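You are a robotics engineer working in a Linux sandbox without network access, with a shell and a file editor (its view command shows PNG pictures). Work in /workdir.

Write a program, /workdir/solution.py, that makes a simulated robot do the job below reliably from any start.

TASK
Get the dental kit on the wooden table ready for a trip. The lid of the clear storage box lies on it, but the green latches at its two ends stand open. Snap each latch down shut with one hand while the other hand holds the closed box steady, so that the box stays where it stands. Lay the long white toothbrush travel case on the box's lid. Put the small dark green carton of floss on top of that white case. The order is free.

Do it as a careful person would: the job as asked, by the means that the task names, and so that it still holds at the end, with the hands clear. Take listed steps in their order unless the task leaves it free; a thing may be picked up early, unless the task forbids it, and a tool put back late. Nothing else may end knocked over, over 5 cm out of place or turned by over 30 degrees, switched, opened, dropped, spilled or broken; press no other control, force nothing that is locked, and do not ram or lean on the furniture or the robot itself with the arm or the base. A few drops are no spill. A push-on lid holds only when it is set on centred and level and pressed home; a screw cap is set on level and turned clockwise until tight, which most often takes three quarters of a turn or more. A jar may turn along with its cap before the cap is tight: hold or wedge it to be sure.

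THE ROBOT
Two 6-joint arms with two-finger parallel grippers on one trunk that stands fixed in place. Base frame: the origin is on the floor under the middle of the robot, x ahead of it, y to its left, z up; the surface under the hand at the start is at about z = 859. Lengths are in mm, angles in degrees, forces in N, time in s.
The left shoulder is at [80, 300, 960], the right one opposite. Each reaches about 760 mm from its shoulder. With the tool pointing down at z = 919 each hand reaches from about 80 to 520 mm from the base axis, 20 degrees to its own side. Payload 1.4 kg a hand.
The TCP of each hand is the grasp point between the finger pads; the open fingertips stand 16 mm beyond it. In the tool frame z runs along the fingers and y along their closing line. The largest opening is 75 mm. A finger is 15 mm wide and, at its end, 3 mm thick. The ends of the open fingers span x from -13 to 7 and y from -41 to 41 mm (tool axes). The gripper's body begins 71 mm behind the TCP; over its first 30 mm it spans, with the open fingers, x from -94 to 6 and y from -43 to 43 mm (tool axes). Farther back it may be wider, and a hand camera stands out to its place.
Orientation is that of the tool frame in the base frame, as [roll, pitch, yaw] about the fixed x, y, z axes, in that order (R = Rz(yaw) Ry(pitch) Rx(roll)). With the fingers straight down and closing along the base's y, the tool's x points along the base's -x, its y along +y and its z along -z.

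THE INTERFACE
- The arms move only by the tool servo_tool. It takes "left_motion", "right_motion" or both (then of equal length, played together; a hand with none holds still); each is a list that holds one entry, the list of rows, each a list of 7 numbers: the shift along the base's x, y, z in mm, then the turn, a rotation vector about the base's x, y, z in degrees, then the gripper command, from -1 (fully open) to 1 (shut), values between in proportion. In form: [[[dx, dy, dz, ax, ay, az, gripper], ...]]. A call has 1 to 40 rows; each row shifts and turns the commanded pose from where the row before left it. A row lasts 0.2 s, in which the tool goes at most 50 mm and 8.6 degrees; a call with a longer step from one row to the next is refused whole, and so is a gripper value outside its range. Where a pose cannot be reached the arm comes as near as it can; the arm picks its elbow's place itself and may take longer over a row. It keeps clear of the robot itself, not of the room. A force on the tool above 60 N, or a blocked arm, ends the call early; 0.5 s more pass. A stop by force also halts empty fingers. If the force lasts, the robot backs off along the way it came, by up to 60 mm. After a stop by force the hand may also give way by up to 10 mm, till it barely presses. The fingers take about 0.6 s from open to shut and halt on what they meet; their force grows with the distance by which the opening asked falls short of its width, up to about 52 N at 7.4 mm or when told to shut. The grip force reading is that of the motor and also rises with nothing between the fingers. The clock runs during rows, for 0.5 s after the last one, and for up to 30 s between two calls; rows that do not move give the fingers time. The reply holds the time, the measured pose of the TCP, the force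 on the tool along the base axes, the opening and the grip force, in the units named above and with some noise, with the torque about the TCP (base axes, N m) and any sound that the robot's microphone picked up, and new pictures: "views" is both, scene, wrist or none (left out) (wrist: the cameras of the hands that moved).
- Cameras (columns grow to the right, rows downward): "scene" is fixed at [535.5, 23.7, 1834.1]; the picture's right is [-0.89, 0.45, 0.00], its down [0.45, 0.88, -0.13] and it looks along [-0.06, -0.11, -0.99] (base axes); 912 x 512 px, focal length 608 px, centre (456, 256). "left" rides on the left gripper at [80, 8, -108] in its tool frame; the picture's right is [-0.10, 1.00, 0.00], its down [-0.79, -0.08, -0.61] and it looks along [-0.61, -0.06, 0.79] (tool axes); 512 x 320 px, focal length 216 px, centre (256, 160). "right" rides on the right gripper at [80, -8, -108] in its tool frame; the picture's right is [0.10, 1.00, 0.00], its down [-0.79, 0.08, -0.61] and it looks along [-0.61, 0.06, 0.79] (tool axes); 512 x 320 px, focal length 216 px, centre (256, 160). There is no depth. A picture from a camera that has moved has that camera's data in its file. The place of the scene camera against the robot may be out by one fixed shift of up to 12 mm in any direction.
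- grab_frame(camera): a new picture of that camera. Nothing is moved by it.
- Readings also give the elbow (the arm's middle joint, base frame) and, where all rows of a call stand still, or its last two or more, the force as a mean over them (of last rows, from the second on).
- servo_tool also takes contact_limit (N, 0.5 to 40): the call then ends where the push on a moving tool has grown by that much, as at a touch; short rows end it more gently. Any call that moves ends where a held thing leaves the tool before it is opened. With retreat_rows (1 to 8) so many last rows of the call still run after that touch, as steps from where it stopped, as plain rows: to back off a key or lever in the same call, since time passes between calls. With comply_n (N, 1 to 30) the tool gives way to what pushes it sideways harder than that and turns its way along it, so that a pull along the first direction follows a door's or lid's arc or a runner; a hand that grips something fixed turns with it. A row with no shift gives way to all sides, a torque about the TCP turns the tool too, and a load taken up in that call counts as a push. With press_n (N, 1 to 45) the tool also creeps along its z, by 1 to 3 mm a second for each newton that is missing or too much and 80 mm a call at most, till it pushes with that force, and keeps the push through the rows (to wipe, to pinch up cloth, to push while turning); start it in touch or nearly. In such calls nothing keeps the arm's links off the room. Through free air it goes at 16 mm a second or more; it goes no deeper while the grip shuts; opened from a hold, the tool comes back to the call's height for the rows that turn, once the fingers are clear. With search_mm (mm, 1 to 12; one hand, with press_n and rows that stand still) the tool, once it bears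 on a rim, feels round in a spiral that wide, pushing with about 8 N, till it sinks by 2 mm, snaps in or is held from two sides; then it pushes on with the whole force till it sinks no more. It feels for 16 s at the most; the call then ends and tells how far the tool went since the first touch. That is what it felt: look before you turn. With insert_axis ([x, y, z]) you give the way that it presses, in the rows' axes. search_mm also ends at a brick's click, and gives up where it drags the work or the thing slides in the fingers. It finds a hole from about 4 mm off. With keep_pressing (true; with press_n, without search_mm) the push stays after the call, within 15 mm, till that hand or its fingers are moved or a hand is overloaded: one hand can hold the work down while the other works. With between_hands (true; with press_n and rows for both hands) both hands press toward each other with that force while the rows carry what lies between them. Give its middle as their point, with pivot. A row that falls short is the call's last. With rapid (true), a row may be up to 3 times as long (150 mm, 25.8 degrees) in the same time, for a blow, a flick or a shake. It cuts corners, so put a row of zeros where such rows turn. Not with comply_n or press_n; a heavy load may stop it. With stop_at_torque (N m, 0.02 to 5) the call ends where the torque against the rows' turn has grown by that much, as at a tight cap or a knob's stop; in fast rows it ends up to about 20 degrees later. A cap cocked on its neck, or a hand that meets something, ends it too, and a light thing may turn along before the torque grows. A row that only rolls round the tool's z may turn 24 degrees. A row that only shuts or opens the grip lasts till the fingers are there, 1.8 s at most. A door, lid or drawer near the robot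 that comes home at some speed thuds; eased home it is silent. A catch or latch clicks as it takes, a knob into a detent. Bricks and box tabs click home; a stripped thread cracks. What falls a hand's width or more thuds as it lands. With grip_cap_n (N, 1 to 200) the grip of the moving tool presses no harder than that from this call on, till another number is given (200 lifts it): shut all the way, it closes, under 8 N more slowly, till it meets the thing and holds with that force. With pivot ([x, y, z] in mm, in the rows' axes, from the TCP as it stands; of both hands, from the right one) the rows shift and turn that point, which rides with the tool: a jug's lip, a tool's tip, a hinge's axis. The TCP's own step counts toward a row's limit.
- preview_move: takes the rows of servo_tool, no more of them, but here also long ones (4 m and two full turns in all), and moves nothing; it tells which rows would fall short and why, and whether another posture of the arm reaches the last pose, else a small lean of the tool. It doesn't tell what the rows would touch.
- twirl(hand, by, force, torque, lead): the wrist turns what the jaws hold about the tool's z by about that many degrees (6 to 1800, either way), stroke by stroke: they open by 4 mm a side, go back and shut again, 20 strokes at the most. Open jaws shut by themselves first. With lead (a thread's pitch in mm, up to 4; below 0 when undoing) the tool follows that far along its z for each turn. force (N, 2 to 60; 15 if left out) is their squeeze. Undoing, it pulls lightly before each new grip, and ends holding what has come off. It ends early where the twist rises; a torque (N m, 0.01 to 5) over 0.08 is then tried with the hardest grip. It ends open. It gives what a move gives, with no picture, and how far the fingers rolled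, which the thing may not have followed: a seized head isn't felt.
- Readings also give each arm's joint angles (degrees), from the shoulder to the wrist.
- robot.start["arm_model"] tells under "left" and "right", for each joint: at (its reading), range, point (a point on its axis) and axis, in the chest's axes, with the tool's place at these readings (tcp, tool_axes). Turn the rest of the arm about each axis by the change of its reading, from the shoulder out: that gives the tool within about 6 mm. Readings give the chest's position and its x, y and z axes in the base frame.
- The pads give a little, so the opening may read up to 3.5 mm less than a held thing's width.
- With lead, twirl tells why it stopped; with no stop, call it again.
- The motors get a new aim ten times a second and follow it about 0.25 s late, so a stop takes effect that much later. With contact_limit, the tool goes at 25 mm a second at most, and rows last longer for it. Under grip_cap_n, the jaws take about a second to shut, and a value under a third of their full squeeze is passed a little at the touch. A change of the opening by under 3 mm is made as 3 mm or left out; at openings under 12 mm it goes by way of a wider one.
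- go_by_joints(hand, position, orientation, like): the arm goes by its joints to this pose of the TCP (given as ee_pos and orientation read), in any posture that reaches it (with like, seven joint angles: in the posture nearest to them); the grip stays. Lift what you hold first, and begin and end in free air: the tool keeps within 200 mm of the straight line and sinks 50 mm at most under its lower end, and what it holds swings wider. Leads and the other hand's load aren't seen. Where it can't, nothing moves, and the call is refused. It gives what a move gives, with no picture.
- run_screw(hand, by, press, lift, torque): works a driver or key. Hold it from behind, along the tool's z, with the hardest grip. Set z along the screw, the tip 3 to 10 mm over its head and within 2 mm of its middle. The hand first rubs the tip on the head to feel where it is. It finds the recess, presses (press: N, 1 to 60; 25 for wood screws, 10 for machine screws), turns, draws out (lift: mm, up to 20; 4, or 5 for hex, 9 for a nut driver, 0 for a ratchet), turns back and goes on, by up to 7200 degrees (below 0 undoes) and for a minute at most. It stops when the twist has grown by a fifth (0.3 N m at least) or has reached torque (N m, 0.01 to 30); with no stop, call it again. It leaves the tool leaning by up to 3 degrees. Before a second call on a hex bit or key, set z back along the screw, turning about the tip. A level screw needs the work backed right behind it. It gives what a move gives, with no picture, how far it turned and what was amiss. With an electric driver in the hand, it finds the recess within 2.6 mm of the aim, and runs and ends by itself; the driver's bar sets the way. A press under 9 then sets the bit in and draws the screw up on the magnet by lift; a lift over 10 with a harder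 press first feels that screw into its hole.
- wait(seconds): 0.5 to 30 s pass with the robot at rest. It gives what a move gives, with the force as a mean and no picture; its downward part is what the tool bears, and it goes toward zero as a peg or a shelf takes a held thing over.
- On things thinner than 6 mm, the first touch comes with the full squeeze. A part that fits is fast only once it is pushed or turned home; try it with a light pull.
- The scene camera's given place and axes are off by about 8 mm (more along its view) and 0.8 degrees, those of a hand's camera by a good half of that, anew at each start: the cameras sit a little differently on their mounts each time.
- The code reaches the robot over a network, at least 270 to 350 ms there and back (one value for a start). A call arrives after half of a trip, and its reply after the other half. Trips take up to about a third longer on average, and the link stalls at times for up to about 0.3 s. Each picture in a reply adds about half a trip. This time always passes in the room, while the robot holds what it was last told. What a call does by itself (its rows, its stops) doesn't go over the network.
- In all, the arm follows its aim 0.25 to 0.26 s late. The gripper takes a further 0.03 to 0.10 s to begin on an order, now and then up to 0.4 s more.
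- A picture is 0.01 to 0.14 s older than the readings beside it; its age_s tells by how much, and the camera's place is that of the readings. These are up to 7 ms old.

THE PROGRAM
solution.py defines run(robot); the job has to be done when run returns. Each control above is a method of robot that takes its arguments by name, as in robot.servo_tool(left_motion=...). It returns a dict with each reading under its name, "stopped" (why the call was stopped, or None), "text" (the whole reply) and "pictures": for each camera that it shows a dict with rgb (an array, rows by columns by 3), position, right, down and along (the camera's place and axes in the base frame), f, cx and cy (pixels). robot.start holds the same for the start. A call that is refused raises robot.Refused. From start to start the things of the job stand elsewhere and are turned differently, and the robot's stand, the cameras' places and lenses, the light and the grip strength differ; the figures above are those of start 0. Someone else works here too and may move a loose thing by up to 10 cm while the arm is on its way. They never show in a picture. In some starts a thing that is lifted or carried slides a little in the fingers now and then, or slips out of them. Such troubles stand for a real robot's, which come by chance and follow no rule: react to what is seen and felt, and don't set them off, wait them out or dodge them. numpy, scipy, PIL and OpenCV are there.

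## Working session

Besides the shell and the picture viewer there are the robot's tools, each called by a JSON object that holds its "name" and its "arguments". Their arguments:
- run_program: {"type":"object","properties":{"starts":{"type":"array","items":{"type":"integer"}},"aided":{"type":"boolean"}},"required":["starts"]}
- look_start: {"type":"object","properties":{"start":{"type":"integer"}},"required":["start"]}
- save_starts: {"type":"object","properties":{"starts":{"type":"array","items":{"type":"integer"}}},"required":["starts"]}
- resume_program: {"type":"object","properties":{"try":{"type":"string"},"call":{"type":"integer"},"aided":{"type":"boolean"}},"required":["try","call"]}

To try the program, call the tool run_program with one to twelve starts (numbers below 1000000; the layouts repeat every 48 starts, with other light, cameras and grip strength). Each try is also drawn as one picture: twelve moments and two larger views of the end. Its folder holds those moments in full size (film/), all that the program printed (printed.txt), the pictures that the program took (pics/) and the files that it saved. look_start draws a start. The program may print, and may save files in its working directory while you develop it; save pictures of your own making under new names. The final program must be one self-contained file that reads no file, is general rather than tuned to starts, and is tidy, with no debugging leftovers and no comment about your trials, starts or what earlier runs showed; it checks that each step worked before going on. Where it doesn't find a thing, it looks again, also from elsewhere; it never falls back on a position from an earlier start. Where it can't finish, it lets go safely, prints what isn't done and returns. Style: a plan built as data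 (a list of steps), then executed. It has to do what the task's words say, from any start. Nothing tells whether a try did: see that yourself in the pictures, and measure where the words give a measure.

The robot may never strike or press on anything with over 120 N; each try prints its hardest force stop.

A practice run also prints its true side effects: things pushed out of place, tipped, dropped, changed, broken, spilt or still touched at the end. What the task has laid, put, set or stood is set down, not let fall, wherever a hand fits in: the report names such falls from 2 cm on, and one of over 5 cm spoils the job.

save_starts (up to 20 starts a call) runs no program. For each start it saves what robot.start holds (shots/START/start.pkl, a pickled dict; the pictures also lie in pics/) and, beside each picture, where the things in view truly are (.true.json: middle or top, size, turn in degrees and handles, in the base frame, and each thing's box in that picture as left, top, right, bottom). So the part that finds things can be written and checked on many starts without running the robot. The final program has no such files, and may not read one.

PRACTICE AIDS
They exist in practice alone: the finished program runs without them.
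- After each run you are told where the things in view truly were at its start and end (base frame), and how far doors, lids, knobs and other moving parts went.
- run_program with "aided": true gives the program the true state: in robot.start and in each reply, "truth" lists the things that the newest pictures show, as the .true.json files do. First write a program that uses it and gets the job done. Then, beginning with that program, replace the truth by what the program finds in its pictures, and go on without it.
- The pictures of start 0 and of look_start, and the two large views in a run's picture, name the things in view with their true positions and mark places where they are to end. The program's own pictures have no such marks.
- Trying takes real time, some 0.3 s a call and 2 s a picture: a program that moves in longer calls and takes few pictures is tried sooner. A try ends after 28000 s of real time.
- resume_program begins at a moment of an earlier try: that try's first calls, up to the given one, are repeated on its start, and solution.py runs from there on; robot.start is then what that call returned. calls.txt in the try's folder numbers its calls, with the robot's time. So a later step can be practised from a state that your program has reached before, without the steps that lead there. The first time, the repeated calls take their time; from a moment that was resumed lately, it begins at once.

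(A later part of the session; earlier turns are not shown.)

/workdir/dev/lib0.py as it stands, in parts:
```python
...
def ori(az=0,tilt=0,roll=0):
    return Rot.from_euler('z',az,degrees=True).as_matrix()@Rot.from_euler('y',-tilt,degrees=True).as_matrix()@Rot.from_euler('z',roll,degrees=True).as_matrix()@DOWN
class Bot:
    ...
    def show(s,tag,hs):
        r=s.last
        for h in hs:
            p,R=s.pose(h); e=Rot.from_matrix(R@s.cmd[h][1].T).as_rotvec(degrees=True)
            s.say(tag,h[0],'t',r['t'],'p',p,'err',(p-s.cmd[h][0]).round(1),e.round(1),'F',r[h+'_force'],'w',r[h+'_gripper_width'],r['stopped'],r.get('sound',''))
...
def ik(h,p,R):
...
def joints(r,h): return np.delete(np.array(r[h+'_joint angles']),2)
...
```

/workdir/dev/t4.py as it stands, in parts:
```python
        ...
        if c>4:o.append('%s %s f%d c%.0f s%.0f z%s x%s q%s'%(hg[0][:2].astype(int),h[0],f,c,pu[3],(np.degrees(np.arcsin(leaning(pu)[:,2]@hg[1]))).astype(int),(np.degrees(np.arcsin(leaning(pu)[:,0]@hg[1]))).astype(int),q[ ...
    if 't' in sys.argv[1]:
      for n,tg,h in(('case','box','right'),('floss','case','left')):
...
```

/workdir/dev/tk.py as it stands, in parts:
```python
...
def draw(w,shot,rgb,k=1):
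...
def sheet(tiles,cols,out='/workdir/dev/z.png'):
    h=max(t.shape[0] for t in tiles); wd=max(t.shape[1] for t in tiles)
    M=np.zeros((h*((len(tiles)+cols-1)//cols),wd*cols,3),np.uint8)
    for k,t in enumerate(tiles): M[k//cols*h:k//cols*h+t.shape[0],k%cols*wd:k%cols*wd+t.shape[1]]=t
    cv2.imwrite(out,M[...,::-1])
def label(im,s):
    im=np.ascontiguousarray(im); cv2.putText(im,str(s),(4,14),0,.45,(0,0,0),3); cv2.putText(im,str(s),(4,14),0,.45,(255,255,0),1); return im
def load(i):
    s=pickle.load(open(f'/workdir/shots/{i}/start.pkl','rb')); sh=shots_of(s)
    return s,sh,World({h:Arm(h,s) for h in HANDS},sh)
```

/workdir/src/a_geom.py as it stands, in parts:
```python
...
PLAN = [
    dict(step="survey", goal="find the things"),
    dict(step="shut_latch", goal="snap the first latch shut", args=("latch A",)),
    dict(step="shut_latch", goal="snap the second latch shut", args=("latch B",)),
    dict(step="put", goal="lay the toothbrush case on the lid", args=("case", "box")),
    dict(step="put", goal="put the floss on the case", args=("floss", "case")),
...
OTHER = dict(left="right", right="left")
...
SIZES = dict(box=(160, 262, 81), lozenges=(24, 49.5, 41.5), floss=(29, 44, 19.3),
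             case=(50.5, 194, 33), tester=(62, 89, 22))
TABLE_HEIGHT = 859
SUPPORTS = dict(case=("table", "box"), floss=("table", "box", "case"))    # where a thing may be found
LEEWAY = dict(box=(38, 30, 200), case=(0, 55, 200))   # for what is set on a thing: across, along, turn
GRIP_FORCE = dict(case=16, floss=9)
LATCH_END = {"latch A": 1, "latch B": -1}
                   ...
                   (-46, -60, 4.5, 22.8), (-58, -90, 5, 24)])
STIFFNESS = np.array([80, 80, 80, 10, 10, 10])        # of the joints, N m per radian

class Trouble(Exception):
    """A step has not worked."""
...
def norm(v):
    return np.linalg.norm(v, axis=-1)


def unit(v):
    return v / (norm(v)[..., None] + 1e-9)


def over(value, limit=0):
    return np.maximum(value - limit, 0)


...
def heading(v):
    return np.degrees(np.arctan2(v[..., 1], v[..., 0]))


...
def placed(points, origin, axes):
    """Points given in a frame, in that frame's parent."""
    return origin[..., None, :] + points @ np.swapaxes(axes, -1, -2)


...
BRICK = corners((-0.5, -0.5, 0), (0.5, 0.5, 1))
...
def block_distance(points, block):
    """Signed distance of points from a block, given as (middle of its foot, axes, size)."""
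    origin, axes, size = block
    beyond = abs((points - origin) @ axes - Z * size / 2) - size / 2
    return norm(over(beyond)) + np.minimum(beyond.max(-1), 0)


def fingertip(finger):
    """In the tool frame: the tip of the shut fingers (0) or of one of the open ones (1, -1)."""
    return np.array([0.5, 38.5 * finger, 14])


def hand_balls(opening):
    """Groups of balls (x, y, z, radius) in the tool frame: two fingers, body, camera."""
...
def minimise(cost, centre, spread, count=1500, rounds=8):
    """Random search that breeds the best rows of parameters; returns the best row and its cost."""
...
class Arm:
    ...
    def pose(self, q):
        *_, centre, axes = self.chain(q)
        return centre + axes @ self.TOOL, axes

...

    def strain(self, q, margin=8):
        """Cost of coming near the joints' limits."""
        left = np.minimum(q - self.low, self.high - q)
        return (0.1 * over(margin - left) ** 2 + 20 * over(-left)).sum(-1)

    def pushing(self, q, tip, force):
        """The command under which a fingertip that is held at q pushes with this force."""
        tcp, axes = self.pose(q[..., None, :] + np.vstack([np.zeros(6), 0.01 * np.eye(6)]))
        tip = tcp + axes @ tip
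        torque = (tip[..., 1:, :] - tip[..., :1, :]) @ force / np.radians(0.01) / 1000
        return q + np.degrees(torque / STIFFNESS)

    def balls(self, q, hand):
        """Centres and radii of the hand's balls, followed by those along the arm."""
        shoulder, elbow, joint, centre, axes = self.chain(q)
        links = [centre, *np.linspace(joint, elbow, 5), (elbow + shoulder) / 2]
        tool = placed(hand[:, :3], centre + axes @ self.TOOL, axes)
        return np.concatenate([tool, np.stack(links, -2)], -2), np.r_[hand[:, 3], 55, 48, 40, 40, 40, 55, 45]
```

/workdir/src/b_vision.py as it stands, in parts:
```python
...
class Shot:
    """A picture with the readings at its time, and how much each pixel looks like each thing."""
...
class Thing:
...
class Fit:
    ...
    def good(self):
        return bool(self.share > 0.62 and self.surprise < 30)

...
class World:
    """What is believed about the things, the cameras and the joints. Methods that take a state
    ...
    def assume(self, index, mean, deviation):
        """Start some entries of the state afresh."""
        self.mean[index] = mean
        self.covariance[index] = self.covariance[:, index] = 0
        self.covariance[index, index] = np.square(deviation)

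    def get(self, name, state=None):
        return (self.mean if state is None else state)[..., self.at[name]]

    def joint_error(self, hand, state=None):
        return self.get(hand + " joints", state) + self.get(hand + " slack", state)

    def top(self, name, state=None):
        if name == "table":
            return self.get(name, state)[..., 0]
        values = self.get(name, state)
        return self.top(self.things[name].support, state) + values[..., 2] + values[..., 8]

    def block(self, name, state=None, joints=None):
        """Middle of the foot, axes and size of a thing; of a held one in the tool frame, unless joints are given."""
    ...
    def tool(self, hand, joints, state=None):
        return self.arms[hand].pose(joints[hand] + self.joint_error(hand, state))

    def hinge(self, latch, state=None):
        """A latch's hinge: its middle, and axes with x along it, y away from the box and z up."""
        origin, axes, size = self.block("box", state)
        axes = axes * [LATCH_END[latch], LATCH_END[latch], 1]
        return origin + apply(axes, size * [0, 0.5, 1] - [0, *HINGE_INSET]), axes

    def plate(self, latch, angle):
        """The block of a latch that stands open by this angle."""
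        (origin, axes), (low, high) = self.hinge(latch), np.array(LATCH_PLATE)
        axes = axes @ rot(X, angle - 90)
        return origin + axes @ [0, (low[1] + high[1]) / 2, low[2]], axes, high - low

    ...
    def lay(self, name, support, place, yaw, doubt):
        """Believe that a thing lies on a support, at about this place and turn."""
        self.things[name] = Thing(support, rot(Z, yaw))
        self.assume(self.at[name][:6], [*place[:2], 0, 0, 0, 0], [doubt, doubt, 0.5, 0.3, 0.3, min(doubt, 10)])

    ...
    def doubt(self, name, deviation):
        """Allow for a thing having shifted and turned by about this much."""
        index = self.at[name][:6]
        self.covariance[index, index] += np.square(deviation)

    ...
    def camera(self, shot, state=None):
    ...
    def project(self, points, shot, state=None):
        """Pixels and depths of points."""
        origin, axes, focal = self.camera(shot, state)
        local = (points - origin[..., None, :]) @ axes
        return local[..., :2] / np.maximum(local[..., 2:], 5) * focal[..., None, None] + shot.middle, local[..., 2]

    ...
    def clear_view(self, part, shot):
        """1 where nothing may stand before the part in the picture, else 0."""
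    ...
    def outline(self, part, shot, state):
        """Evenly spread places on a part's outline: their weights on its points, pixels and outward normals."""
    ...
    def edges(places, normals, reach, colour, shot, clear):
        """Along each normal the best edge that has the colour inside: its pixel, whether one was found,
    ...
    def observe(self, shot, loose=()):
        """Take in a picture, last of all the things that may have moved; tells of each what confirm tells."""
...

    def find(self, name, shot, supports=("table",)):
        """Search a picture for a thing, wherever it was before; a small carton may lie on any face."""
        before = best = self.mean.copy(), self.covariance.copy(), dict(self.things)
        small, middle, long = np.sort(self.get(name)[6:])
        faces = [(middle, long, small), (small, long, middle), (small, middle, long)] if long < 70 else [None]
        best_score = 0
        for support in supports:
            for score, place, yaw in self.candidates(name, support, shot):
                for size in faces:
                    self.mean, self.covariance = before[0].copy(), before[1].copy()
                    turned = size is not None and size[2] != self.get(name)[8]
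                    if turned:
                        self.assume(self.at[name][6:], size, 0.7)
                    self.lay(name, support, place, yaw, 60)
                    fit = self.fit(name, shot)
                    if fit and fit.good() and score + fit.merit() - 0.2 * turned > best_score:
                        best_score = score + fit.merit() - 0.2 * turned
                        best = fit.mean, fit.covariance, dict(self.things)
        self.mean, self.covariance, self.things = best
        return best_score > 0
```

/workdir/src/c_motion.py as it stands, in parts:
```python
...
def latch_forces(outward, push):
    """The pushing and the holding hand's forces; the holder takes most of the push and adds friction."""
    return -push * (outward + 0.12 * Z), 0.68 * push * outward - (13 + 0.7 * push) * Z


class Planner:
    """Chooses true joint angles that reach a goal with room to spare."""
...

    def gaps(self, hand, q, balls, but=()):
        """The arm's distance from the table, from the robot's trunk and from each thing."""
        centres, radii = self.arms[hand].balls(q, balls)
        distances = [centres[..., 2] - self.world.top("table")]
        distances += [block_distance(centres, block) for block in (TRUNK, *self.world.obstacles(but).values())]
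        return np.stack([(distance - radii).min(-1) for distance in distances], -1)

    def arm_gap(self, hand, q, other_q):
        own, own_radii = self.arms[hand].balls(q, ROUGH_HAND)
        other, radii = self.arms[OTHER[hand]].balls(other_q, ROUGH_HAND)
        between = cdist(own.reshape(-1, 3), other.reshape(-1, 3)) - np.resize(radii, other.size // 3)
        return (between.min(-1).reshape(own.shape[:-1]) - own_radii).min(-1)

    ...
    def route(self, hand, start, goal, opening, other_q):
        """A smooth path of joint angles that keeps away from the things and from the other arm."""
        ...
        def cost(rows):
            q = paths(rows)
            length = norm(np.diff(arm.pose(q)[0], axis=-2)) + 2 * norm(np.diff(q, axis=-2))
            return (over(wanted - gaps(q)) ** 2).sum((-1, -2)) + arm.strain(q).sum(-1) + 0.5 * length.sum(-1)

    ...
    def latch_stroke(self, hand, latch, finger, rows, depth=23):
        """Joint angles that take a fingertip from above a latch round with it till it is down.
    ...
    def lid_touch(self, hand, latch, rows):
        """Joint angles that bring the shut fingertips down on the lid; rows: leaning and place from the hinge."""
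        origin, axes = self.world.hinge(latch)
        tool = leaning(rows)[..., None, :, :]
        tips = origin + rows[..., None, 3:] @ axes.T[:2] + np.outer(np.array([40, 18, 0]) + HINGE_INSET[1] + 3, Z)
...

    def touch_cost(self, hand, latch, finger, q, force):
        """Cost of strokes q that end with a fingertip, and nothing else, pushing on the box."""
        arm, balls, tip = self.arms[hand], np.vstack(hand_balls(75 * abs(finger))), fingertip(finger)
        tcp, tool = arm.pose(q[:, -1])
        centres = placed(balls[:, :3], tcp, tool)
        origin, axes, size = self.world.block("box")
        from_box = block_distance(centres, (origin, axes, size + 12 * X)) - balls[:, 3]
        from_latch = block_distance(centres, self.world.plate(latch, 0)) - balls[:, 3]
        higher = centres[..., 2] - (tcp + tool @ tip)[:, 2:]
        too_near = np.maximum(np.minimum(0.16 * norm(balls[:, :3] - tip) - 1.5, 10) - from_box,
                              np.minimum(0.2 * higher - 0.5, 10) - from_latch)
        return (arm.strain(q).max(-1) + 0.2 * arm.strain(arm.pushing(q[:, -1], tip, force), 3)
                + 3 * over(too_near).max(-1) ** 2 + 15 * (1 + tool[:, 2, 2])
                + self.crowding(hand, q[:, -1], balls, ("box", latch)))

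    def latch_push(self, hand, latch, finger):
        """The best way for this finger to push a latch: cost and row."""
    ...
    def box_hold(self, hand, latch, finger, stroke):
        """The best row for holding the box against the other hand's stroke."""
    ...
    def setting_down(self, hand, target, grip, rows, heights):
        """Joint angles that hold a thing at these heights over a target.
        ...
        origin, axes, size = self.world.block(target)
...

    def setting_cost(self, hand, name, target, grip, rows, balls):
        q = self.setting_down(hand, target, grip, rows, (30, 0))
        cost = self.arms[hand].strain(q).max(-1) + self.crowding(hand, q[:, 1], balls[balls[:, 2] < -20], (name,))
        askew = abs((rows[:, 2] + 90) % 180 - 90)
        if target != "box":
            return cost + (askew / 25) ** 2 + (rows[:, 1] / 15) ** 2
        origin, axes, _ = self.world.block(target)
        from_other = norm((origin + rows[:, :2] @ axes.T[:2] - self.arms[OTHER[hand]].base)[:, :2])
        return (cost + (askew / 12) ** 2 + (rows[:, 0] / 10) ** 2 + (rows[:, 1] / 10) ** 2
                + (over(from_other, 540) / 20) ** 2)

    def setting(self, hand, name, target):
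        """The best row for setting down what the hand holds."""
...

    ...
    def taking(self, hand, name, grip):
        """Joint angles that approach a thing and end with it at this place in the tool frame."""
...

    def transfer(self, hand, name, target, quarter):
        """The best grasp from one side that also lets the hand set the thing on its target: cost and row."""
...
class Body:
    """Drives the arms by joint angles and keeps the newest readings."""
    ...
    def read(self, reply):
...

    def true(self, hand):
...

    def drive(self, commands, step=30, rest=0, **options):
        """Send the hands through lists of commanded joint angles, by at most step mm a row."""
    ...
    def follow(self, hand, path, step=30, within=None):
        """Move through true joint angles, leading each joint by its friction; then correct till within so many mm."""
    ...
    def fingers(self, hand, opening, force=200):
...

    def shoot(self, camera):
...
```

```bash
cd /workdir; python3 - <<'E'
import re
s=open('src/c_motion.py').read()
s=s.replace('''        from_box = block_distance(centres, (origin, axes, size + 12 * X)) - balls[:, 3]
''','''        tub, lid = (origin, axes, size - 10 * Y), (origin + (size[2] - 11) * Z, axes, np.r_[size[:2] + [10, 0], 11])
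        from_box = np.minimum(block_distance(centres, tub), block_distance(centres, lid)) - balls[:, 3]
''')
s=s.replace('np.minimum(0.16 * norm(balls[:, :3] - tip) - 1.5, 10) - from_box','np.minimum(0.12 * norm(balls[:, :3] - tip) - 1, 10) - from_box')
s=s.replace('arm.strain(','self.strain(hand, ').replace('self.arms[hand].strain(','self.strain(hand, ')
s=s.replace('''    def gaps(self''','''    def strain(self, hand, q, margin=8):
        """Cost of coming near the joints' limits."""
        arm, reading = self.arms[hand], q - self.world.joint_error(hand)
        left = np.minimum(reading - arm.low, arm.high - reading)
        return (0.1 * over(margin - left) ** 2 + 20 * over(-left)).sum(-1)

    def gaps(self''',1)
open('src/c_motion.py','w').write(s)
s=open('src/a_geom.py').read()
a=s.index('    def strain('); b=s.index('    def pushing(')
s=s[:a]+s[b:]
open('src/a_geom.py','w').write(s)
s=open('dev/t4.py').read()
s=s.replace("    if 't' in sys","        if c>4:o.append(P.gaps(h,q[-1],np.vstack(hand_balls(75*abs(f)))).astype(int)); o.append(q[:,2].astype(int))\n    if 't' in sys")
open('dev/t4.py','w').write(s)
E
OMP_NUM_THREADS=1 python3 dev/t4.py l 11 13 15 20 21 26 35 | tr -s ' '
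cat > src/d_job.py <<'E'


# ---------------------------------------------------------------- the job

class Job:
    """The steps of the plan. Each checks its own result and raises Trouble if that is not right."""

    def __init__(self, robot):
        self.body = Body(robot)
        self.world = self.body.world
        self.planner = Planner(self.world)
        self.shut = set()
        self.pushes = dict.fromkeys(LATCH_END, 0)

    def travel(self, hand, goal, step=35):
        body = self.body
        body.follow(hand, self.planner.route(hand, body.true(hand), goal, body.openings[hand],
                                             body.true(OTHER[hand]))[1:], step)

    def rise(self, hand, height):
        """Lift a hand, drawing it back along its fingers as far as its reach needs."""
        arm, start = self.body.arms[hand], self.body.true(hand)
        tcp, axes = arm.pose(start)
        goal = tcp + height * unit(Z - axes[:, 2])

        def cost(q):
            there, turned = arm.pose(q)
            return (norm(there - goal) / 3) ** 2 + 100 * ((turned - axes) ** 2).sum((1, 2)) + self.planner.strain(hand, q)

        self.body.follow(hand, np.linspace(start, minimise(cost, start, np.full(6, height / 3), 1500, 12)[0], 4)[1:], 20)

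    def park(self, *hands):
        for hand in hands:
            if norm(self.body.joints[hand] - PARKED) > 5:
                self.travel(hand, PARKED + self.world.joint_error(hand))

    def look(self, camera, *names):
        """Take a picture in which these things must be found, where they were or anywhere else."""
        shot = self.body.shoot(camera)
        seen = self.world.observe(shot, names)
        for name in names:
            held = self.world.things[name].support in HANDS
            if not (seen[name] or held or self.world.find(name, shot)):
                raise Trouble(f"the {name} is not seen where it was")
        return shot

    def view(self, hand, points, distance, seen_from=()):
        self.travel(hand, self.planner.view(hand, points, self.body.true(OTHER[hand]), distance, seen_from))
        return self.body.shoot(hand)

    def search(self, names):
        """Find things with the scene camera; for what that misses, look over the table with the hands."""
        self.park(*HANDS)
        shot = self.body.shoot("scene")
        seen = self.world.observe(shot, names)
        missing = [name for name in names if not (seen.get(name) or self.world.find(name, shot))]
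        for x, y in LOOKOUTS:
            if not set(missing) & {"box", *GRIP_FORCE}:
                break
            hand = "left" if y > 0 else "right"
            self.park(OTHER[hand])
            shot = self.view(hand, [x, y, self.world.top("table")] + BRICK * [200, 200, 0], 330)
            seen = self.world.observe(shot, missing)
            missing = [name for name in missing if not (seen.get(name) or self.world.find(name, shot))]
        for name in set(missing) & {"box", *GRIP_FORCE}:
            raise Trouble(f"the {name} is nowhere to be seen")

    def survey(self):
        """Find the things, and show them to each hand from two sides, which measures that arm's errors too."""
        world = self.world
        self.search(list(SIZES))
        for hand, arm in self.body.arms.items():
            name = min(GRIP_FORCE, key=lambda name: norm(world.block(name)[0] - arm.base))
            latch = min(LATCH_END, key=lambda latch: norm(world.hinge(latch)[0] - arm.base))
            points = np.vstack([placed(BRICK * size, origin, axes)
                                for origin, axes, size in (world.block(name), world.plate(latch, 90))])
            eyes = []
            for _ in range(4):
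                shot = self.view(hand, points, 270, eyes)
                seen = world.observe(shot, [name])
                eyes.append(world.camera(shot)[0])
                for other in SIZES:
                    if other not in seen or (other == name and not seen[name]):
                        world.find(other, shot)
                if len(eyes) > 1 and seen["box"]:
                    break
            self.park(hand)

    def shut_latch(self, latch):
        """One hand holds the box by its lid while the other folds the latch down and pushes till it clicks."""
        body, world, planner = self.body, self.world, self.planner
        if latch in self.shut:
            return
        (_, push), pusher, finger = min(((planner.latch_push(hand, latch, finger), hand, finger)
                                         for hand in HANDS for finger in (0, 1, -1)), key=lambda way: way[0][0])
        holder, depth = OTHER[pusher], (23, 27, 19)[self.pushes[latch] % 3]

        def stroke():
            return planner.latch_stroke(pusher, latch, finger, push, depth)

        hold = planner.box_hold(holder, latch, finger, stroke())
        if planner.arm_gap(pusher, stroke(), body.true(holder)).min() < 50:
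            self.park(holder)
        body.fingers(pusher, 75 * abs(finger))
        body.fingers(holder, 0)
        self.travel(pusher, stroke()[0])
        self.look(pusher, "box")
        self.travel(holder, planner.lid_touch(holder, latch, hold)[0])
        world.observe(body.shoot(holder))
        body.follow(holder, planner.lid_touch(holder, latch, hold)[1:], 10)
        outward = world.hinge(latch)[1][:, 1]
        tips = {pusher: fingertip(finger), holder: fingertip(0)}

        def press(forces, step):
            body.drive({hand: [body.arms[hand].pushing(stands[hand], tips[hand], force)]
                        for hand, force in forces.items()}, step, rest=1)

        stands = dict(body.joints)
        press({holder: -6 * Z}, 8)
        stands = dict(body.joints)
        press({holder: latch_forces(outward, 0)[1]}, 10)
        body.follow(pusher, stroke()[1], 12)
        self.look(pusher, "box")
        self.pushes[latch] += 1
        clicks = body.clicks
        world.assume(world.at[latch], 20, 25)
        body.follow(pusher, stroke()[1:], 5)
        stands[pusher] = body.joints[pusher]
        for strength in range(8, 39, 3):
            if body.clicks > clicks:
                break
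            press(dict(zip((pusher, holder), latch_forces(outward, strength))), 6)
        if body.clicks > clicks:
            self.shut.add(latch)
            world.assume(world.at[latch], 0, 2)
        press(dict(zip((pusher, holder), latch_forces(outward, 0))), 15)
        body.follow(pusher, stroke()[-2::-1], 15)
        body.follow(holder, planner.lid_touch(holder, latch, hold)[::-1], 15)
        world.doubt("box", (2, 2, 0, 0, 0, 1))
        if latch not in self.shut:
            raise Trouble("the latch has not clicked")

    def lies_on(self, name, target):
        """Whether a thing is believed to lie well inside the top of another."""
        origin, axes, size = self.world.block(target)
        offset = abs((self.world.block(name)[0] - origin) @ axes)[:2]
        return self.world.things[name].support == target and bool((offset < size[:2] * [0.3, 0.38]).all())

    def check_held(self, hand, name):
        origin, axes, size = self.world.block(name)
        if not -7 < self.body.openings[hand] - size[abs(axes[1]).argmax()] < 5:
            raise Trouble(f"the {name} is not squarely between the fingers")

    def pick(self, name, target):
        """Take a thing in a way that suits its target; returns the hand."""
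        body, world, planner = self.body, self.world, self.planner
        for _ in range(4):
            origin, axes, size = world.block(name)
            ways = [(hand, quarter) for hand, arm in body.arms.items() for quarter in range(4)
                    if size[1 - quarter % 2] < 60 and arm.side * origin[1] < 120]
            (cost, row), hand, quarter = min(((planner.transfer(hand, name, target, quarter), hand, quarter)
                                              for hand, quarter in ways), key=lambda way: way[0][0])
            if cost > 1000:
                raise Trouble(f"the {name} cannot be reached")
            grip, opening = planner.grip(name, quarter, row)
            self.park(OTHER[hand])
            body.fingers(hand, opening)
            self.travel(hand, planner.taking(hand, name, grip)[0])
            for stage in (1, 2):
                self.look(hand, name)
                now = world.block(name)
                if norm(now[0] - origin) > 8 or norm(now[1][0] - axes[0]) > 0.1 or abs(now[2][2] - size[2]) > 4:
                    break
                body.follow(hand, planner.taking(hand, name, grip)[1:stage + 1], 10, within=1.5)
            else:
                break
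        else:
            raise Trouble(f"the {name} does not stay in one place")
        body.fingers(hand, 0, GRIP_FORCE[name])
        world.hold(name, hand, body.joints)
        self.check_held(hand, name)
        self.rise(hand, 40)
        self.check_held(hand, name)
        return hand

    def release(self, hand, name, support):
        """Open the fingers from a thing that stands on its support, and draw the hand back."""
        body, world = self.body, self.world
        origin, axes, _ = world.block(name, None, body.joints)
        body.fingers(hand, body.openings[hand] + 22)
        world.lay(name, support, origin, heading(axes[:, 1]) - 90, 4)
        self.rise(hand, 60)

    def put(self, name, target):
        """Carry a thing over its target, lower it there and let go."""
        body, world, planner = self.body, self.world, self.planner
        if self.lies_on(name, target):
            return
        if target in GRIP_FORCE and not self.lies_on(target, "box"):
            raise Trouble(f"the {target} is not in its place")
        hand = self.pick(name, target)
        for height in (35, 12, -3):
            row = planner.setting(hand, name, target) if height > 0 else row
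            q = planner.setting_down(hand, target, world.block(name), row, [max(height, 12), height])
            if height > 20:
                self.travel(hand, q[1], 22)
            else:
                body.follow(hand, q, 6, within=1.5 if height > 0 else None)
            self.check_held(hand, name)
            if height > 0:
                shot = body.shoot(hand)
                seen = world.observe(shot, (name, target))
        self.release(hand, name, target)
        self.look(hand, name)
        if not self.lies_on(name, target):
            raise Trouble(f"the {name} does not lie well on the {target}")

    def withdraw(self):
        """With the hands parked, see once more that everything is as asked."""
        self.search(list(GRIP_FORCE))
        for entry in PLAN:
            if entry["step"] == "put" and not self.lies_on(*entry["args"]):
                raise Trouble("the {} is not on the {}".format(*entry["args"]))

    def make_safe(self):
        """After trouble: stop pressing, set down what is still held, and lift the hands away."""
        body, world = self.body, self.world
        body.drive({hand: [body.joints[hand]] for hand in HANDS}, 15)
        for name, thing in list(world.things.items()):
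            if thing.support in HANDS:
                origin, axes, _ = world.block(name, None, body.joints)
                body.fingers(thing.support, 75)
                world.lay(name, "table", origin, heading(axes[:, 1]) - 90, 20)
        for hand in HANDS:
            if norm(body.joints[hand] - PARKED) > 5:
                self.rise(hand, 60)


def run(robot):
    job = Job(robot)
    for hand in HANDS:
        job.rise(hand, 130)
    for entry in PLAN:
        for attempt in range(2):
            try:
                getattr(job, entry["step"])(*entry.get("args", ()))
                break
            except Trouble as trouble:
                print(f"{entry['goal']}: {trouble}")
                job.make_safe()
                job.search(["box", *GRIP_FORCE])
E
python3 - <<'E'
s=open('/workdir/src/b_vision.py').read()
s=s.replace('def find(self, name, shot, supports=("table",)):','def find(self, name, shot):').replace('''        for support in supports:
''','''        for support in ["table"] + [below for below in RAISED.get(name, ()) if below in self.things]:
''')
open('/workdir/src/b_vision.py','w').write(s)
s=open('/workdir/src/a_geom.py').read()
s=s.replace('SUPPORTS = dict(case=("table", "box"), floss=("table", "box", "case"))    # where a thing may be found','RAISED = dict(case=("box",), floss=("box", "case"))   # what a thing may lie on, besides the table')
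s=s.replace('STIFFNESS =','''PARKED = np.array([-42, -3, 96, 67, 90, 0.0])         # joint angles of an arm that is out of the way
LOOKOUTS = [(500, 220), (520, -220), (650, 150), (680, -150), (420, 60), (420, -60), (520, 380), (520, -400)]
STIFFNESS =''')
open('/workdir/src/a_geom.py','w').write(s)
E
python3 -c "
import sys; sys.path.insert(0,'dev')
from lib0 import *
print(ik('left',[250,480,1050],ori(40,20)),ik('right',[250,-480,1050],ori(-40,20)))"
```

```text
11 [648 -71] r f-1 c21 s23 z[-76 5 -11] x[ 0 -62 -27] q[ 3 65 46 8 22 33] [ 45 66 3 12 274 275 81 12 160] [29 34 39 34 33 39 46] 6s
13 [626 -33] l f1 c19 s-20 z[ 74 1 -15] x[-10 -41 -46] q[16 60 48 10 31 14] [ 20 70 5 219 12 66 210 182 2] [29 32 39 35 36 41 48] 6s
15 [669 191] l f0 c14 s-22 z[ 74 0 -15] x[ 4 -76 12] q[-9 71 42 16 24 64] [ 12 57 2 287 75 42 179 12] [29 33 37 33 31 34 42] 6s
20 [655 57] l f1 c25 s-23 z[ 77 6 -11] x[ -2 -48 -41] q[ 5 64 46 8 22 19] [ 20 68 4 226 11 37 167 8] [27 33 38 34 34 39 46] 6s
21 [640 -21] r f0 c12 s21 z[-65 -2 -24] x[ 2 -87 0] q[ 8 64 45 20 39 55] [ 44 67 4 11 302 289 5 184] [29 31 37 34 33 38 45] 6s
26 [672 39] l f1 c46 s-24 z[77 8 -8] x[ 0 -47 -42] q[ 6 69 40 1 24 26] [ 14 61 1 192 53 9 161 9] [23 24 31 24 23 31 40] 6s
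35 [609 70] r f0 c18 s24 z[-79 1 -10] x[ -2 -82 7] q[15 77 38 -2 28 76] [ 11 48 3 35 270 245 36 14 179] [38 33 35 30 27 31 38] 7s
[-43.66944906  -9.00798493  96.62623676  72.41950906  88.7457321
  -3.44870539] [-43.66944906  -9.00798493  96.62623676  72.41950906  88.7457321
  -3.44870539]
```

```bash
cd /workdir; cat > dev/hook.py <<'E'

# ---- dev hook
import pickle, copy, time, traceback
_run=run
def run(robot):
    np.set_printoptions(suppress=True,precision=1,linewidth=250)
    L=open('log.txt','w'); D=[]; T={}; N=[0]; W=[None]; B=[None]; MV=[]
    def say(*a): print(*a,file=L,flush=True)
    def note(r):
        t=r.get('truth')
        if t:
            if isinstance(t,dict): t=t.get('things',t)
            T.update({x['name']:x for x in t})
        for p in (r.get('pictures') or {}).values(): p['call']=N[0]
    class Proxy:
        start=robot.start; Refused=robot.Refused
        def __getattr__(s,k):
            def f(**kw):
                r=getattr(robot,k)(**kw); N[0]+=1; note(r)
                ex=[l for l in r['text'].split('\n') if l.startswith('heard') or 'reach' in l or 'stopp' in l or 'itself' in l]
                if ex or r['stopped']: say('   #%d'%N[0],r['stopped'],ex)
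                MV.append((N[0],kw,{k:v for k,v in r.items() if k not in('pictures','truth')}))
                return r
            return f
    note(robot.start)
    def wrap(cls,name,before=None,after=None):
        f=getattr(cls,name)
        def g(s,*a,**k):
            if before: before(s,*a,**k)
            r=f(s,*a,**k)
            if after: after(r,s,*a,**k)
            return r
        setattr(cls,name,g)
    def meta(r,s,camera,picture,*a): s.meta={k:v for k,v in picture.items() if k!='rgb'}
    wrap(Shot,'__init__',None,meta)
    wrap(Body,'__init__',lambda s,*a:B.__setitem__(0,s))
    F=[]
    def snap(w): return w.mean.copy(),w.covariance.copy(),copy.deepcopy({k:vars(t) for k,t in w.things.items()})
    def pre(kind):
        def f(w,*a,**k):
            W[0]=w; F.clear(); sh=[x for x in a if isinstance(x,Shot)][0]
            D.append(dict(kind=kind,args=[x for x in a if x is not sh],kw=k,shot=(sh.camera,sh.meta,sh.joints,sh.openings),before=snap(w),truth=dict(T),mounts=w.mounts))
        return f
    def post(r,w,*a,**k):
        d=D[-1]; d['after']=snap(w); c=d['shot'][0]; j=''
        if c in HANDS: j=w.tool(c,d['shot'][2])[0]-w.tool(c,d['shot'][2],d['before'][0])[0]
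        say('  ',len(D)-1,d['kind'],'#%d'%d['shot'][1]['call'],c,d['args'],j,*F,r if d['kind']=='find' else '')
    wrap(World,'observe',pre('observe'),post); wrap(World,'find',pre('find'),post)
    wrap(World,'fit',None,lambda f,w,n,s,*a:f and F.append('%s%s%.2f/%.0f'%(n[:3],' ' if f.good() else '!',f.share,f.surprise)))
    for n in('survey','shut_latch','put','withdraw','make_safe','search','release'):
        if hasattr(Job,n): wrap(Job,n,lambda s,*a,n=n,**k:say(n,a,'#%d'%N[0],'cpu %.0f'%time.process_time()))
    wrap(Job,'check_held',lambda s,h,n:say('   width',s.body.openings[h],'#%d'%N[0]))
    wrap(Planner,'transfer',None,lambda r,s,*a:r[0]<300 and say('   plan',a,round(r[0]),r[1]))
    wrap(Planner,'latch_push',None,lambda r,s,*a:r[0]<60 and say('   plan',a,round(r[0]),r[1]))
    wrap(Trouble,'__init__',lambda s,*a:say('TROUBLE',*a,'#%d'%N[0]))
    def fol(r,s,h,path,step=30,within=None):
        if step<=12: say('   go',h,'#%d'%N[0],'err',s.arms[h].pose(s.true(h))[0]-s.arms[h].pose(np.atleast_2d(path)[-1])[0],'F',np.array(MV[-1][2][h+'_force']))
    wrap(Body,'follow',None,fol)
    try: _run(Proxy())
    except Exception: say(traceback.format_exc()); raise
    finally:
        say('END #%d'%N[0],'cpu %.0f'%time.process_time()); pickle.dump((D,MV,{k:v for k,v in robot.start.items() if k!='pictures'}),open('dbg.pkl','wb'))
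E
cat > dev/mk.sh <<'E'
cd /workdir; cat src/[a-d]_*.py > solution.py; [ "$1" = final ] || cat dev/hook.py >> solution.py; python3 -m py_compile solution.py
E
sh dev/mk.sh; df -h /workdir | tail -1
```

```text
/dev/vda        252G  1.8G   80G   3% /
```

{"name": "run_program", "arguments": {"starts": [0], "aided": true}}

```text
start 0: the program ran to its end; ended at 265 s after 113 calls; force stops 0; side effects: none; picture: runs/008_start0/film.png
truly, at the start (base frame, mm): clear storage box middle [530.0, -64.0, 894.0], turned -166.0 degrees; clear box front latch middle [501.0, 75.0, 941.0], turned to 90.0 degrees (shut 0.0, open 90.0); clear box back latch middle [568.0, -200.0, 941.0], turned to 90.0 degrees (shut 0.0, open 90.0); toothbrush travel case middle [553.0, -347.0, 875.0], turned 84.0 degrees; clear box lid middle [530.0, -64.0, 935.0], turned -166.0 degrees; mint floss pack middle [471.0, 200.0, 868.0], turned -138.0 degrees; floss picks box middle [539.0, -103.0, 878.0], turned -166.0 degrees; toothbrush middle [562.0, -69.0, 901.0], turned -166.0 degrees; throat lozenges pack middle [620.0, 112.0, 878.0], turned 173.0 degrees; whitening strips box middle [499.0, 0.0, 878.0], turned -166.0 degrees; guest towel middle [588.0, -559.0, 859.0], its own corners [[351.0, -373.0, 860.0], [311.0, -662.0, 862.0], [808.0, -734.0, 860.0], [848.0, -445.0, 860.0]], 100% lying open; battery tester button middle [753.0, -289.0, 879.0], slid to -0.0 (shut 0.0, open 2.0); cotton scarf middle [708.0, 484.0, 859.0], its own corners [[485.0, 765.0, 860.0], [434.0, 271.0, 861.0], [929.0, 207.0, 860.0], [980.0, 701.0, 860.0]], 100% lying open; battery tester middle [771.0, -279.0, 870.0], turned -105.0 degrees; rechargeable battery middle [763.0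, -125.0, 870.0], turned -93.0 degrees; rechargeable battery middle [767.0, -94.0, 870.0], turned -97.0 degrees
truly, at the end (base frame, mm): clear storage box middle [529.0, -63.0, 894.0], turned -166.0 degrees; clear box front latch middle [503.0, 67.0, 922.0], turned to -0.0 degrees (shut 0.0, open 90.0); clear box back latch middle [565.0, -192.0, 922.0], turned to -0.0 degrees (shut 0.0, open 90.0); toothbrush travel case middle [524.0, -61.0, 956.0], turned 178.0 degrees; clear box lid middle [529.0, -63.0, 935.0], turned -166.0 degrees; mint floss pack middle [502.0, 109.0, 868.0], turned -135.0 degrees; guest towel middle [588.0, -559.0, 859.0], its own corners [[351.0, -373.0, 860.0], [311.0, -662.0, 862.0], [808.0, -734.0, 860.0], [848.0, -445.0, 860.0]], 100% lying open
truly, parts that move: clear box front latch turns from 0 (shut) to 90 (open) degrees: 90 at the start, -0 to 90 on the way, -0 at the end; clear box back latch turns from 0 (shut) to 90 (open) degrees: 90 at the start, 0 to 90 on the way, -0 at the end; battery tester button slides from 0 (shut) to 2 (open) mm: -0 at the start, -0 to -0 on the way, -0 at the end
put the floss on the case: the floss is not seen where it was
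put the floss on the case: the floss is not seen where it was
take the hands clear and check the result: the floss is not on the case
take the hands clear and check the result: the floss is not on the case
```

```bash
cd /workdir; tr -s ' ' < runs/008_start0/log.txt | cut -c1-190
```

```text
 0 observe #0 left [] [-0. 0. -0.] fin 0.98/3 
 1 observe #0 right [] [0. 0. 0.] fin 0.98/2 
survey () #2 cpu 1
search (['box', 'lozenges', 'floss', 'case', 'tester'],) #2 cpu 1
 2 observe #5 scene [['box', 'lozenges', 'floss', 'case', 'tester']] 
 3 find #5 scene ['box'] box 1.00/1 box 1.00/3 box!0.50/1 True
 4 find #5 scene ['lozenges'] loz!0.50/0 loz 0.88/1 loz 0.64/0 True
 5 find #5 scene ['floss'] flo 0.98/1 flo 0.75/0 flo 0.66/0 True
 6 find #5 scene ['case'] cas 0.98/1 cas 0.98/2 cas 0.98/2 cas 0.70/1 cas 0.68/1 cas!0.16/0 True
 7 find #5 scene ['tester'] tes 0.95/0 True
 8 observe #7 left [['floss']] [ 0.4 -0.9 -0.5] fin 1.00/0 box 0.84/1 loz 0.96/3 tes 0.75/3 flo 0.89/1 flo 0.70/0 
 9 observe #9 left [['floss']] [ 0.4 -0.5 1.6] fin 0.99/0 box 1.00/1 loz 0.93/1 flo 0.75/0 flo 0.82/0 
 10 observe #12 right [['case']] [-1.2 -1.7 -3. ] fin 0.97/0 box 0.96/1 tes 0.87/1 cas 0.93/1 cas 0.95/0 
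 11 observe #14 right [['case']] [-0.6 0.2 -1.1] fin 0.96/0 box 0.91/0 tes 0.80/0 cas 0.98/2 cas 0.98/1 
shut_latch ('latch A',) #15 cpu 4
 plan ('left', 'latch A', 0) 0 [ -7. -12.4 89.2 -0.1]
 plan ('left', 'latch A', 1) 7 [-21.2 -19.4 42.5 -0.3]
 plan ('left', 'latch A', -1) 5 [-6.7 -8.5 88.1 0.4]
 plan ('right', 'latch A', 0) 3 [ 0.2 -39.3 123.6 -3. ]
 plan ('right', 'latch A', 1) 9 [ 9.6 -42.7 60.4 -2.8]
 plan ('right', 'latch A', -1) 8 [ 1.4 -32.8 103. -3.5]
 12 observe #19 left [('box',)] [ 0.5 0.9 -0.7] box 1.00/0 box 1.00/0 loz 0.98/0 flo 0.87/0 
 13 observe #21 right [] [-2.2 2.2 1.6] box 0.96/2 cas 0.81/3 
 go right #22 err [ 1. -1.7 1. ] F [5.7 1.9 2.6]
 go left #25 err [0.2 1.8 2.2] F [ 4.4 -1.4 1. ]
 14 observe #26 left [('box',)] [ 0. 0.1 -0.1] box 0.90/0 box 0.96/0 loz 1.00/1 flo!0.52/0 
 go left #27 err [-1.3 3.8 -3.3] F [0.8 0.3 2.2]
 #31 None ['heard: click']
shut_latch ('latch B',) #34 cpu 9
 plan ('right', 'latch B', 0) 1 [ 12.9 -14.7 -92.7 1.2]
 plan ('right', 'latch B', 1) 6 [ 10.8 -11.9 -76.3 0.3]
 plan ('right', 'latch B', -1) 6 [ 16.1 -17.7 -109.6 1.6]
 15 observe #38 right [('box',)] [ 1.7 -1.1 -0.7] box 0.98/1 box 1.00/0 cas 0.85/0 tes 0.77/0 
 16 observe #40 left [] [-0.3 -0.2 -1.8] box 0.89/1 flo 0.72/2 
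 go left #41 err [0.5 1.8 0.5] F [ 5.7 -2.8 1.8]
 go right #44 err [ 1. -2.3 -1.1] F [ 3.8 -0.3 0.8]
 17 observe #45 right [('box',)] [ 0.6 -2.2 0.3] box 0.98/1 box 0.98/0 tes 0.79/0 
 go right #46 err [ 1.2 -3.7 -1.3] F [ 6.2 -0.8 1.3]
 #52 None ['heard: click']
put ('case', 'box') #55 cpu 13
 plan ('right', 'case', 'box', 3) 28 [-37.7 -1.6 -0.8 1.9 -11.6 7.8 164.9]
 18 observe #59 right [('case',)] [-2.5 1. -1.9] fin 0.96/0 box 0.64/1 tes 0.68/1 cas 0.95/1 cas 0.95/1 
 go right #63 err [-1.1 -1.7 -3.1] F [-0.8 1.5 1.2]
 19 observe #64 right [('case',)] [ 2.7 -1.9 2.1] fin 0.96/0 box 1.00/1 tes!0.52/0 cas 0.91/4 cas 0.91/2 
 go right #65 err [0.4 1.3 0. ] F [-3.5 0.5 0.2]
 width 48.3 #66
 width 48.3 #67
 width 48.3 #68
 20 observe #69 right [('case', 'box')] [-0.6 0.4 1.1] cas!0.43/0 cas!0.43/1 
 go right #73 err [0.5 0.1 1.8] F [13.4 3.1 4.1]
 width 48.3 #73
 21 observe #74 right [('case', 'box')] [0. 0. 0.] cas!0.48/0 cas!0.16/1 
 go right #75 err [0.2 0.3 3.9] F [7.7 1.5 2.1]
 width 48.3 #75
release ('right', 'case', 'box') #75 cpu 17
 22 observe #78 right [('case',)] [-0.6 -0.1 2. ] fin 0.97/0 cas 0.76/0 cas 0.79/0 
put ('floss', 'case') #78 cpu 17
 plan ('left', 'floss', 'case', 0) 56 [ 34.9 5.9 -13.1 10.7 0. -29.5 36.2]
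 plan ('left', 'floss', 'case', 1) 25 [ 33.9 -6.7 -0.7 -12.7 0. -29.9 179.9]
 plan ('left', 'floss', 'case', 2) 20 [-42. -0.3 -0.2 -0.3 0. -3.5 -15.7]
 plan ('left', 'floss', 'case', 3) 18 [ -43.9 0.7 0.4 0.1 0. -2.8 -154.4]
 23 observe #82 left [('floss',)] [-1.2 2.5 -0.7] box!0.32/0 loz 0.75/0 flo 0.91/0 flo 0.91/0 
 go left #85 err [1. 0.4 0.2] F [ 0.6 0.1 -1.7]
 24 observe #86 left [('floss',)] [-0.3 -1. -0.5] box!0.54/1 loz 0.66/0 flo!0.00/0 flo!0.00/0 
 25 find #86 left ['floss'] [0. 0. 0.] flo!0.21/0 flo!0.32/1 flo!0.25/0 False
TROUBLE the floss is not seen where it was #86
make_safe () #86 cpu 22
search (['box', 'case', 'floss'],) #88 cpu 22
 26 observe #90 scene [['box', 'case', 'floss']] box!0.43/1 box!0.54/0 loz 0.98/0 tes 0.96/0 flo!0.00/0 flo!0.00/0 cas 1.00/1 cas 0.68/2 
 27 find #90 scene ['box'] False
 28 find #90 scene ['floss'] flo 1.00/0 flo 0.75/0 flo 0.62/0 True
 29 observe #92 left [['box']] [1.7 0.1 1.8] box 0.88/1 box 0.88/1 loz 0.88/3 flo 0.91/0 cas!0.56/1 
put ('floss', 'case') #92 cpu 24
 plan ('left', 'floss', 'case', 1) 77 [-32.5 14.6 14.7 1.7 0. -39.5 10.8]
 plan ('left', 'floss', 'case', 2) 20 [-42.6 -1.1 -0.9 -1.6 0. -7.5 -10. ]
 plan ('left', 'floss', 'case', 3) 53 [ 18. -17. 4.2 -6.3 0. -28.4 -5.2]
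 plan ('right', 'floss', 'case', 0) 69 [ 25.2 -18. 10.9 1.6 0. -3.9 -41.6]
 plan ('right', 'floss', 'case', 2) 98 [-50. 22. 8.6 -6.5 0. -0.8 -3.9]
 plan ('right', 'floss', 'case', 3) 110 [-29.8 -22. -3.1 -1.3 0. 0.2 0. ]
 30 observe #95 left [('floss',)] [ 1.8 0.7 -0.5] fin 0.96/0 box 1.00/1 loz 0.98/1 cas!0.52/0 flo 0.89/1 flo 0.88/0 
 go left #96 err [ 0. -0.2 -0.3] F [-3.4 2.1 0. ]
 31 observe #97 left [('floss',)] [ 0.1 0.5 -0.7] fin 0.96/0 box 1.00/0 loz 0.93/1 flo!0.57/1 flo!0.57/0 
 32 find #97 left ['floss'] [0. 0. 0.] flo!0.57/0 flo!0.48/0 False
TROUBLE the floss is not seen where it was #97
make_safe () #97 cpu 33
search (['box', 'case', 'floss'],) #99 cpu 33
 33 observe #101 scene [['box', 'case', 'floss']] box!0.45/1 box!0.55/0 loz 0.95/0 tes 0.96/0 flo 1.00/0 flo 1.00/0 cas 1.00/0 cas 1.00/0 
 34 find #101 scene ['box'] False
 35 observe #103 left [['box']] [-0.2 -0.7 1.7] fin 0.96/0 box 0.93/1 box 0.91/1 loz 0.97/1 flo 0.93/0 cas 0.71/1 
withdraw () #103 cpu 34
search (['case', 'floss'],) #103 cpu 34
 36 observe #105 scene [['case', 'floss']] box!0.48/1 loz 0.95/0 tes 0.96/0 flo 1.00/0 flo 1.00/0 cas 1.00/0 cas 1.00/0 
TROUBLE the floss is not on the case #105
make_safe () #105 cpu 35
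search (['box', 'case', 'floss'],) #106 cpu 35
 37 observe #107 scene [['box', 'case', 'floss']] box!0.48/1 box!0.48/0 loz 0.95/0 tes 0.96/0 flo 1.00/0 flo 1.00/0 cas 1.00/0 cas 1.00/0 
 38 find #107 scene ['box'] False
 39 observe #109 left [['box']] [ 0.2 0.1 -0.3] fin 0.96/0 box 0.89/0 box 0.93/0 loz 0.92/1 flo 0.95/0 cas 0.78/0 
withdraw () #109 cpu 36
search (['case', 'floss'],) #109 cpu 36
 40 observe #111 scene [['case', 'floss']] box!0.48/0 loz 0.95/0 tes 0.96/0 flo 1.00/0 flo 1.00/0 cas 1.00/0 cas 1.00/0 
TROUBLE the floss is not on the case #111
make_safe () #111 cpu 36
search (['box', 'case', 'floss'],) #112 cpu 36
 41 observe #113 scene [['box', 'case', 'floss']] box!0.48/0 box 1.00/0 loz 0.95/0 tes 0.95/0 flo 1.00/0 flo 1.00/0 cas 1.00/0 cas 1.00/0 
END #113 cpu 36
```

View /workdir/runs/008_start0/film.png

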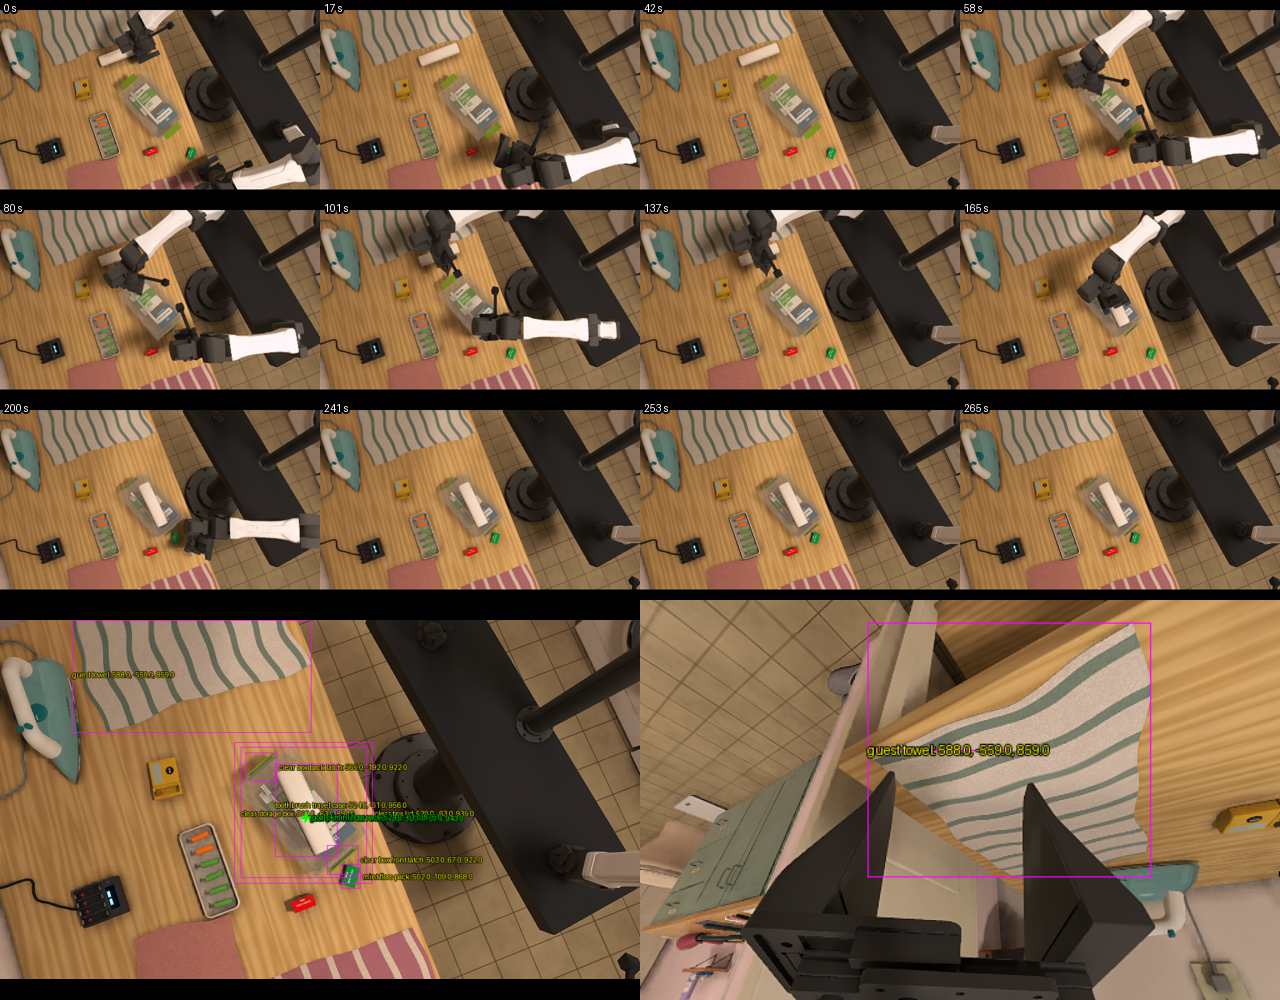

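```bash
cd /workdir; cat >> dev/tk.py <<'E'
import functools,copy
def rdir(r): return r if os.path.isdir(r) else sorted(glob.glob('/workdir/runs/'+(r.replace(':','_start') if ':' in r else '*_start'+r)))[-1]
@functools.lru_cache(4)
def dbg(r): return pickle.load(open(rdir(r)+'/dbg.pkl','rb'))
def recall(r,k,when='before'):
    D,MV,st=dbg(r); d=D[k]; c,meta,j,o=d['shot']
    rgb=np.ascontiguousarray(cv2.imread('%s/pics/%03d_%s.png'%(rdir(r),meta['call'],c))[...,::-1]); sh=Shot(c,dict(meta,rgb=rgb),j,o)
    w=World({h:Arm(h,st) for h in HANDS},{h:sh for h in HANDS}); w.mounts=d['mounts']; m,P,th=copy.deepcopy(d[when]); w.mean,w.covariance=m,P; w.things={k:Thing(**v) for k,v in th.items()}
    return w,sh,rgb,d
def dots(w,sh,im,names,k):
    for n in names:
        if n not in w.things: continue
        for p in (LATCH_END if n=='box' else [n]):
            _,pl,nm=w.outline(p,sh,w.mean); fo,va,iv=w.edges(pl,nm,4,n,sh,w.clear_view(p,sh))
            for a,b,v,i in zip(pl,fo,va,iv):
                if i: cv2.circle(im,tuple(((b if v else a)*k+k/2).astype(int).tolist()),2,(0,80,255) if v else (255,0,0),-1)
    return im
E
cat > dev/show.py <<'E'
from tk import *
# show.py cols scale redo|after|before run/k,k,k ...
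cols,k,mode=int(sys.argv[1]),float(sys.argv[2]),sys.argv[3]; tiles=[]
for a in sys.argv[4:]:
    r,ks=a.split('/')
    for i in map(int,ks.split(',')):
        w,sh,rgb,d=recall(r,i,'after' if mode=='after' else 'before')
        if mode=='redo':
            f0=w.fit; o=[]
            def fit(n,s,*a):
                f=f0(n,s,*a)
                if f: o.append('%s%s%.2f/%.0f'%(n[:3],' ' if f.good() else '!',f.share,f.surprise))
                return f
            w.fit=fit; w.observe(sh,*d['args']) if d['kind']=='observe' else w.find(d['args'][0],sh); print(r,i,*o)
        kk=k*1.5 if sh.camera=='scene' else k
        im=cv2.resize(rgb,None,fx=kk,fy=kk,interpolation=cv2.INTER_CUBIC) if mode=='raw' else dots(w,sh,draw(w,sh,rgb,kk),('box','case','floss'),kk)
        if sh.camera=='scene':
            c=(w.project(w.block('box')[0][None] if 'box' in w.things else np.array([[520,0,860.]]),sh)[0][0]*kk).astype(int); W,H=int(512*k),int(320*k)
            x=np.clip(c[0]-W//2,0,im.shape[1]-W); y=np.clip(c[1]-H//2,0,im.shape[0]-H); im=im[y:y+H,x:x+W]
        tiles.append(label(im,f'{r}/{i} {sh.camera}'))
sheet(tiles,cols)
E
python3 dev/show.py 3 1.3 after 0/20,21,22,23,24,26,29,30,31
```

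```text
[ WARN:0@0.417] global loadsave.cpp:275 findDecoder imread_('/workdir/runs/008_start0/pics/069_right.png'): can't open/read file: check file path/integrity
Traceback (most recent call last):
  File "/workdir/dev/show.py", line 7, in <module>
    w,sh,rgb,d=recall(r,i,'after' if mode=='after' else 'before')
               ~~~~~~^^^^^^^^^^^^^^^^^^^^^^^^^^^^^^^^^^^^^^^^^^^^
  File "/workdir/dev/tk.py", line 48, in recall
    rgb=np.ascontiguousarray(cv2.imread('%s/pics/%03d_%s.png'%(rdir(r),meta['call'],c))[...,::-1]); sh=Shot(c,dict(meta,rgb=rgb),j,o)
                             ~~~~~~~~~~~~~~~~~~~~~~~~~~~~~~~~~~~~~~~~~~~~~~~~~~~~~~~~~~^^^^^^^^^^
TypeError: 'NoneType' object is not subscriptable
```

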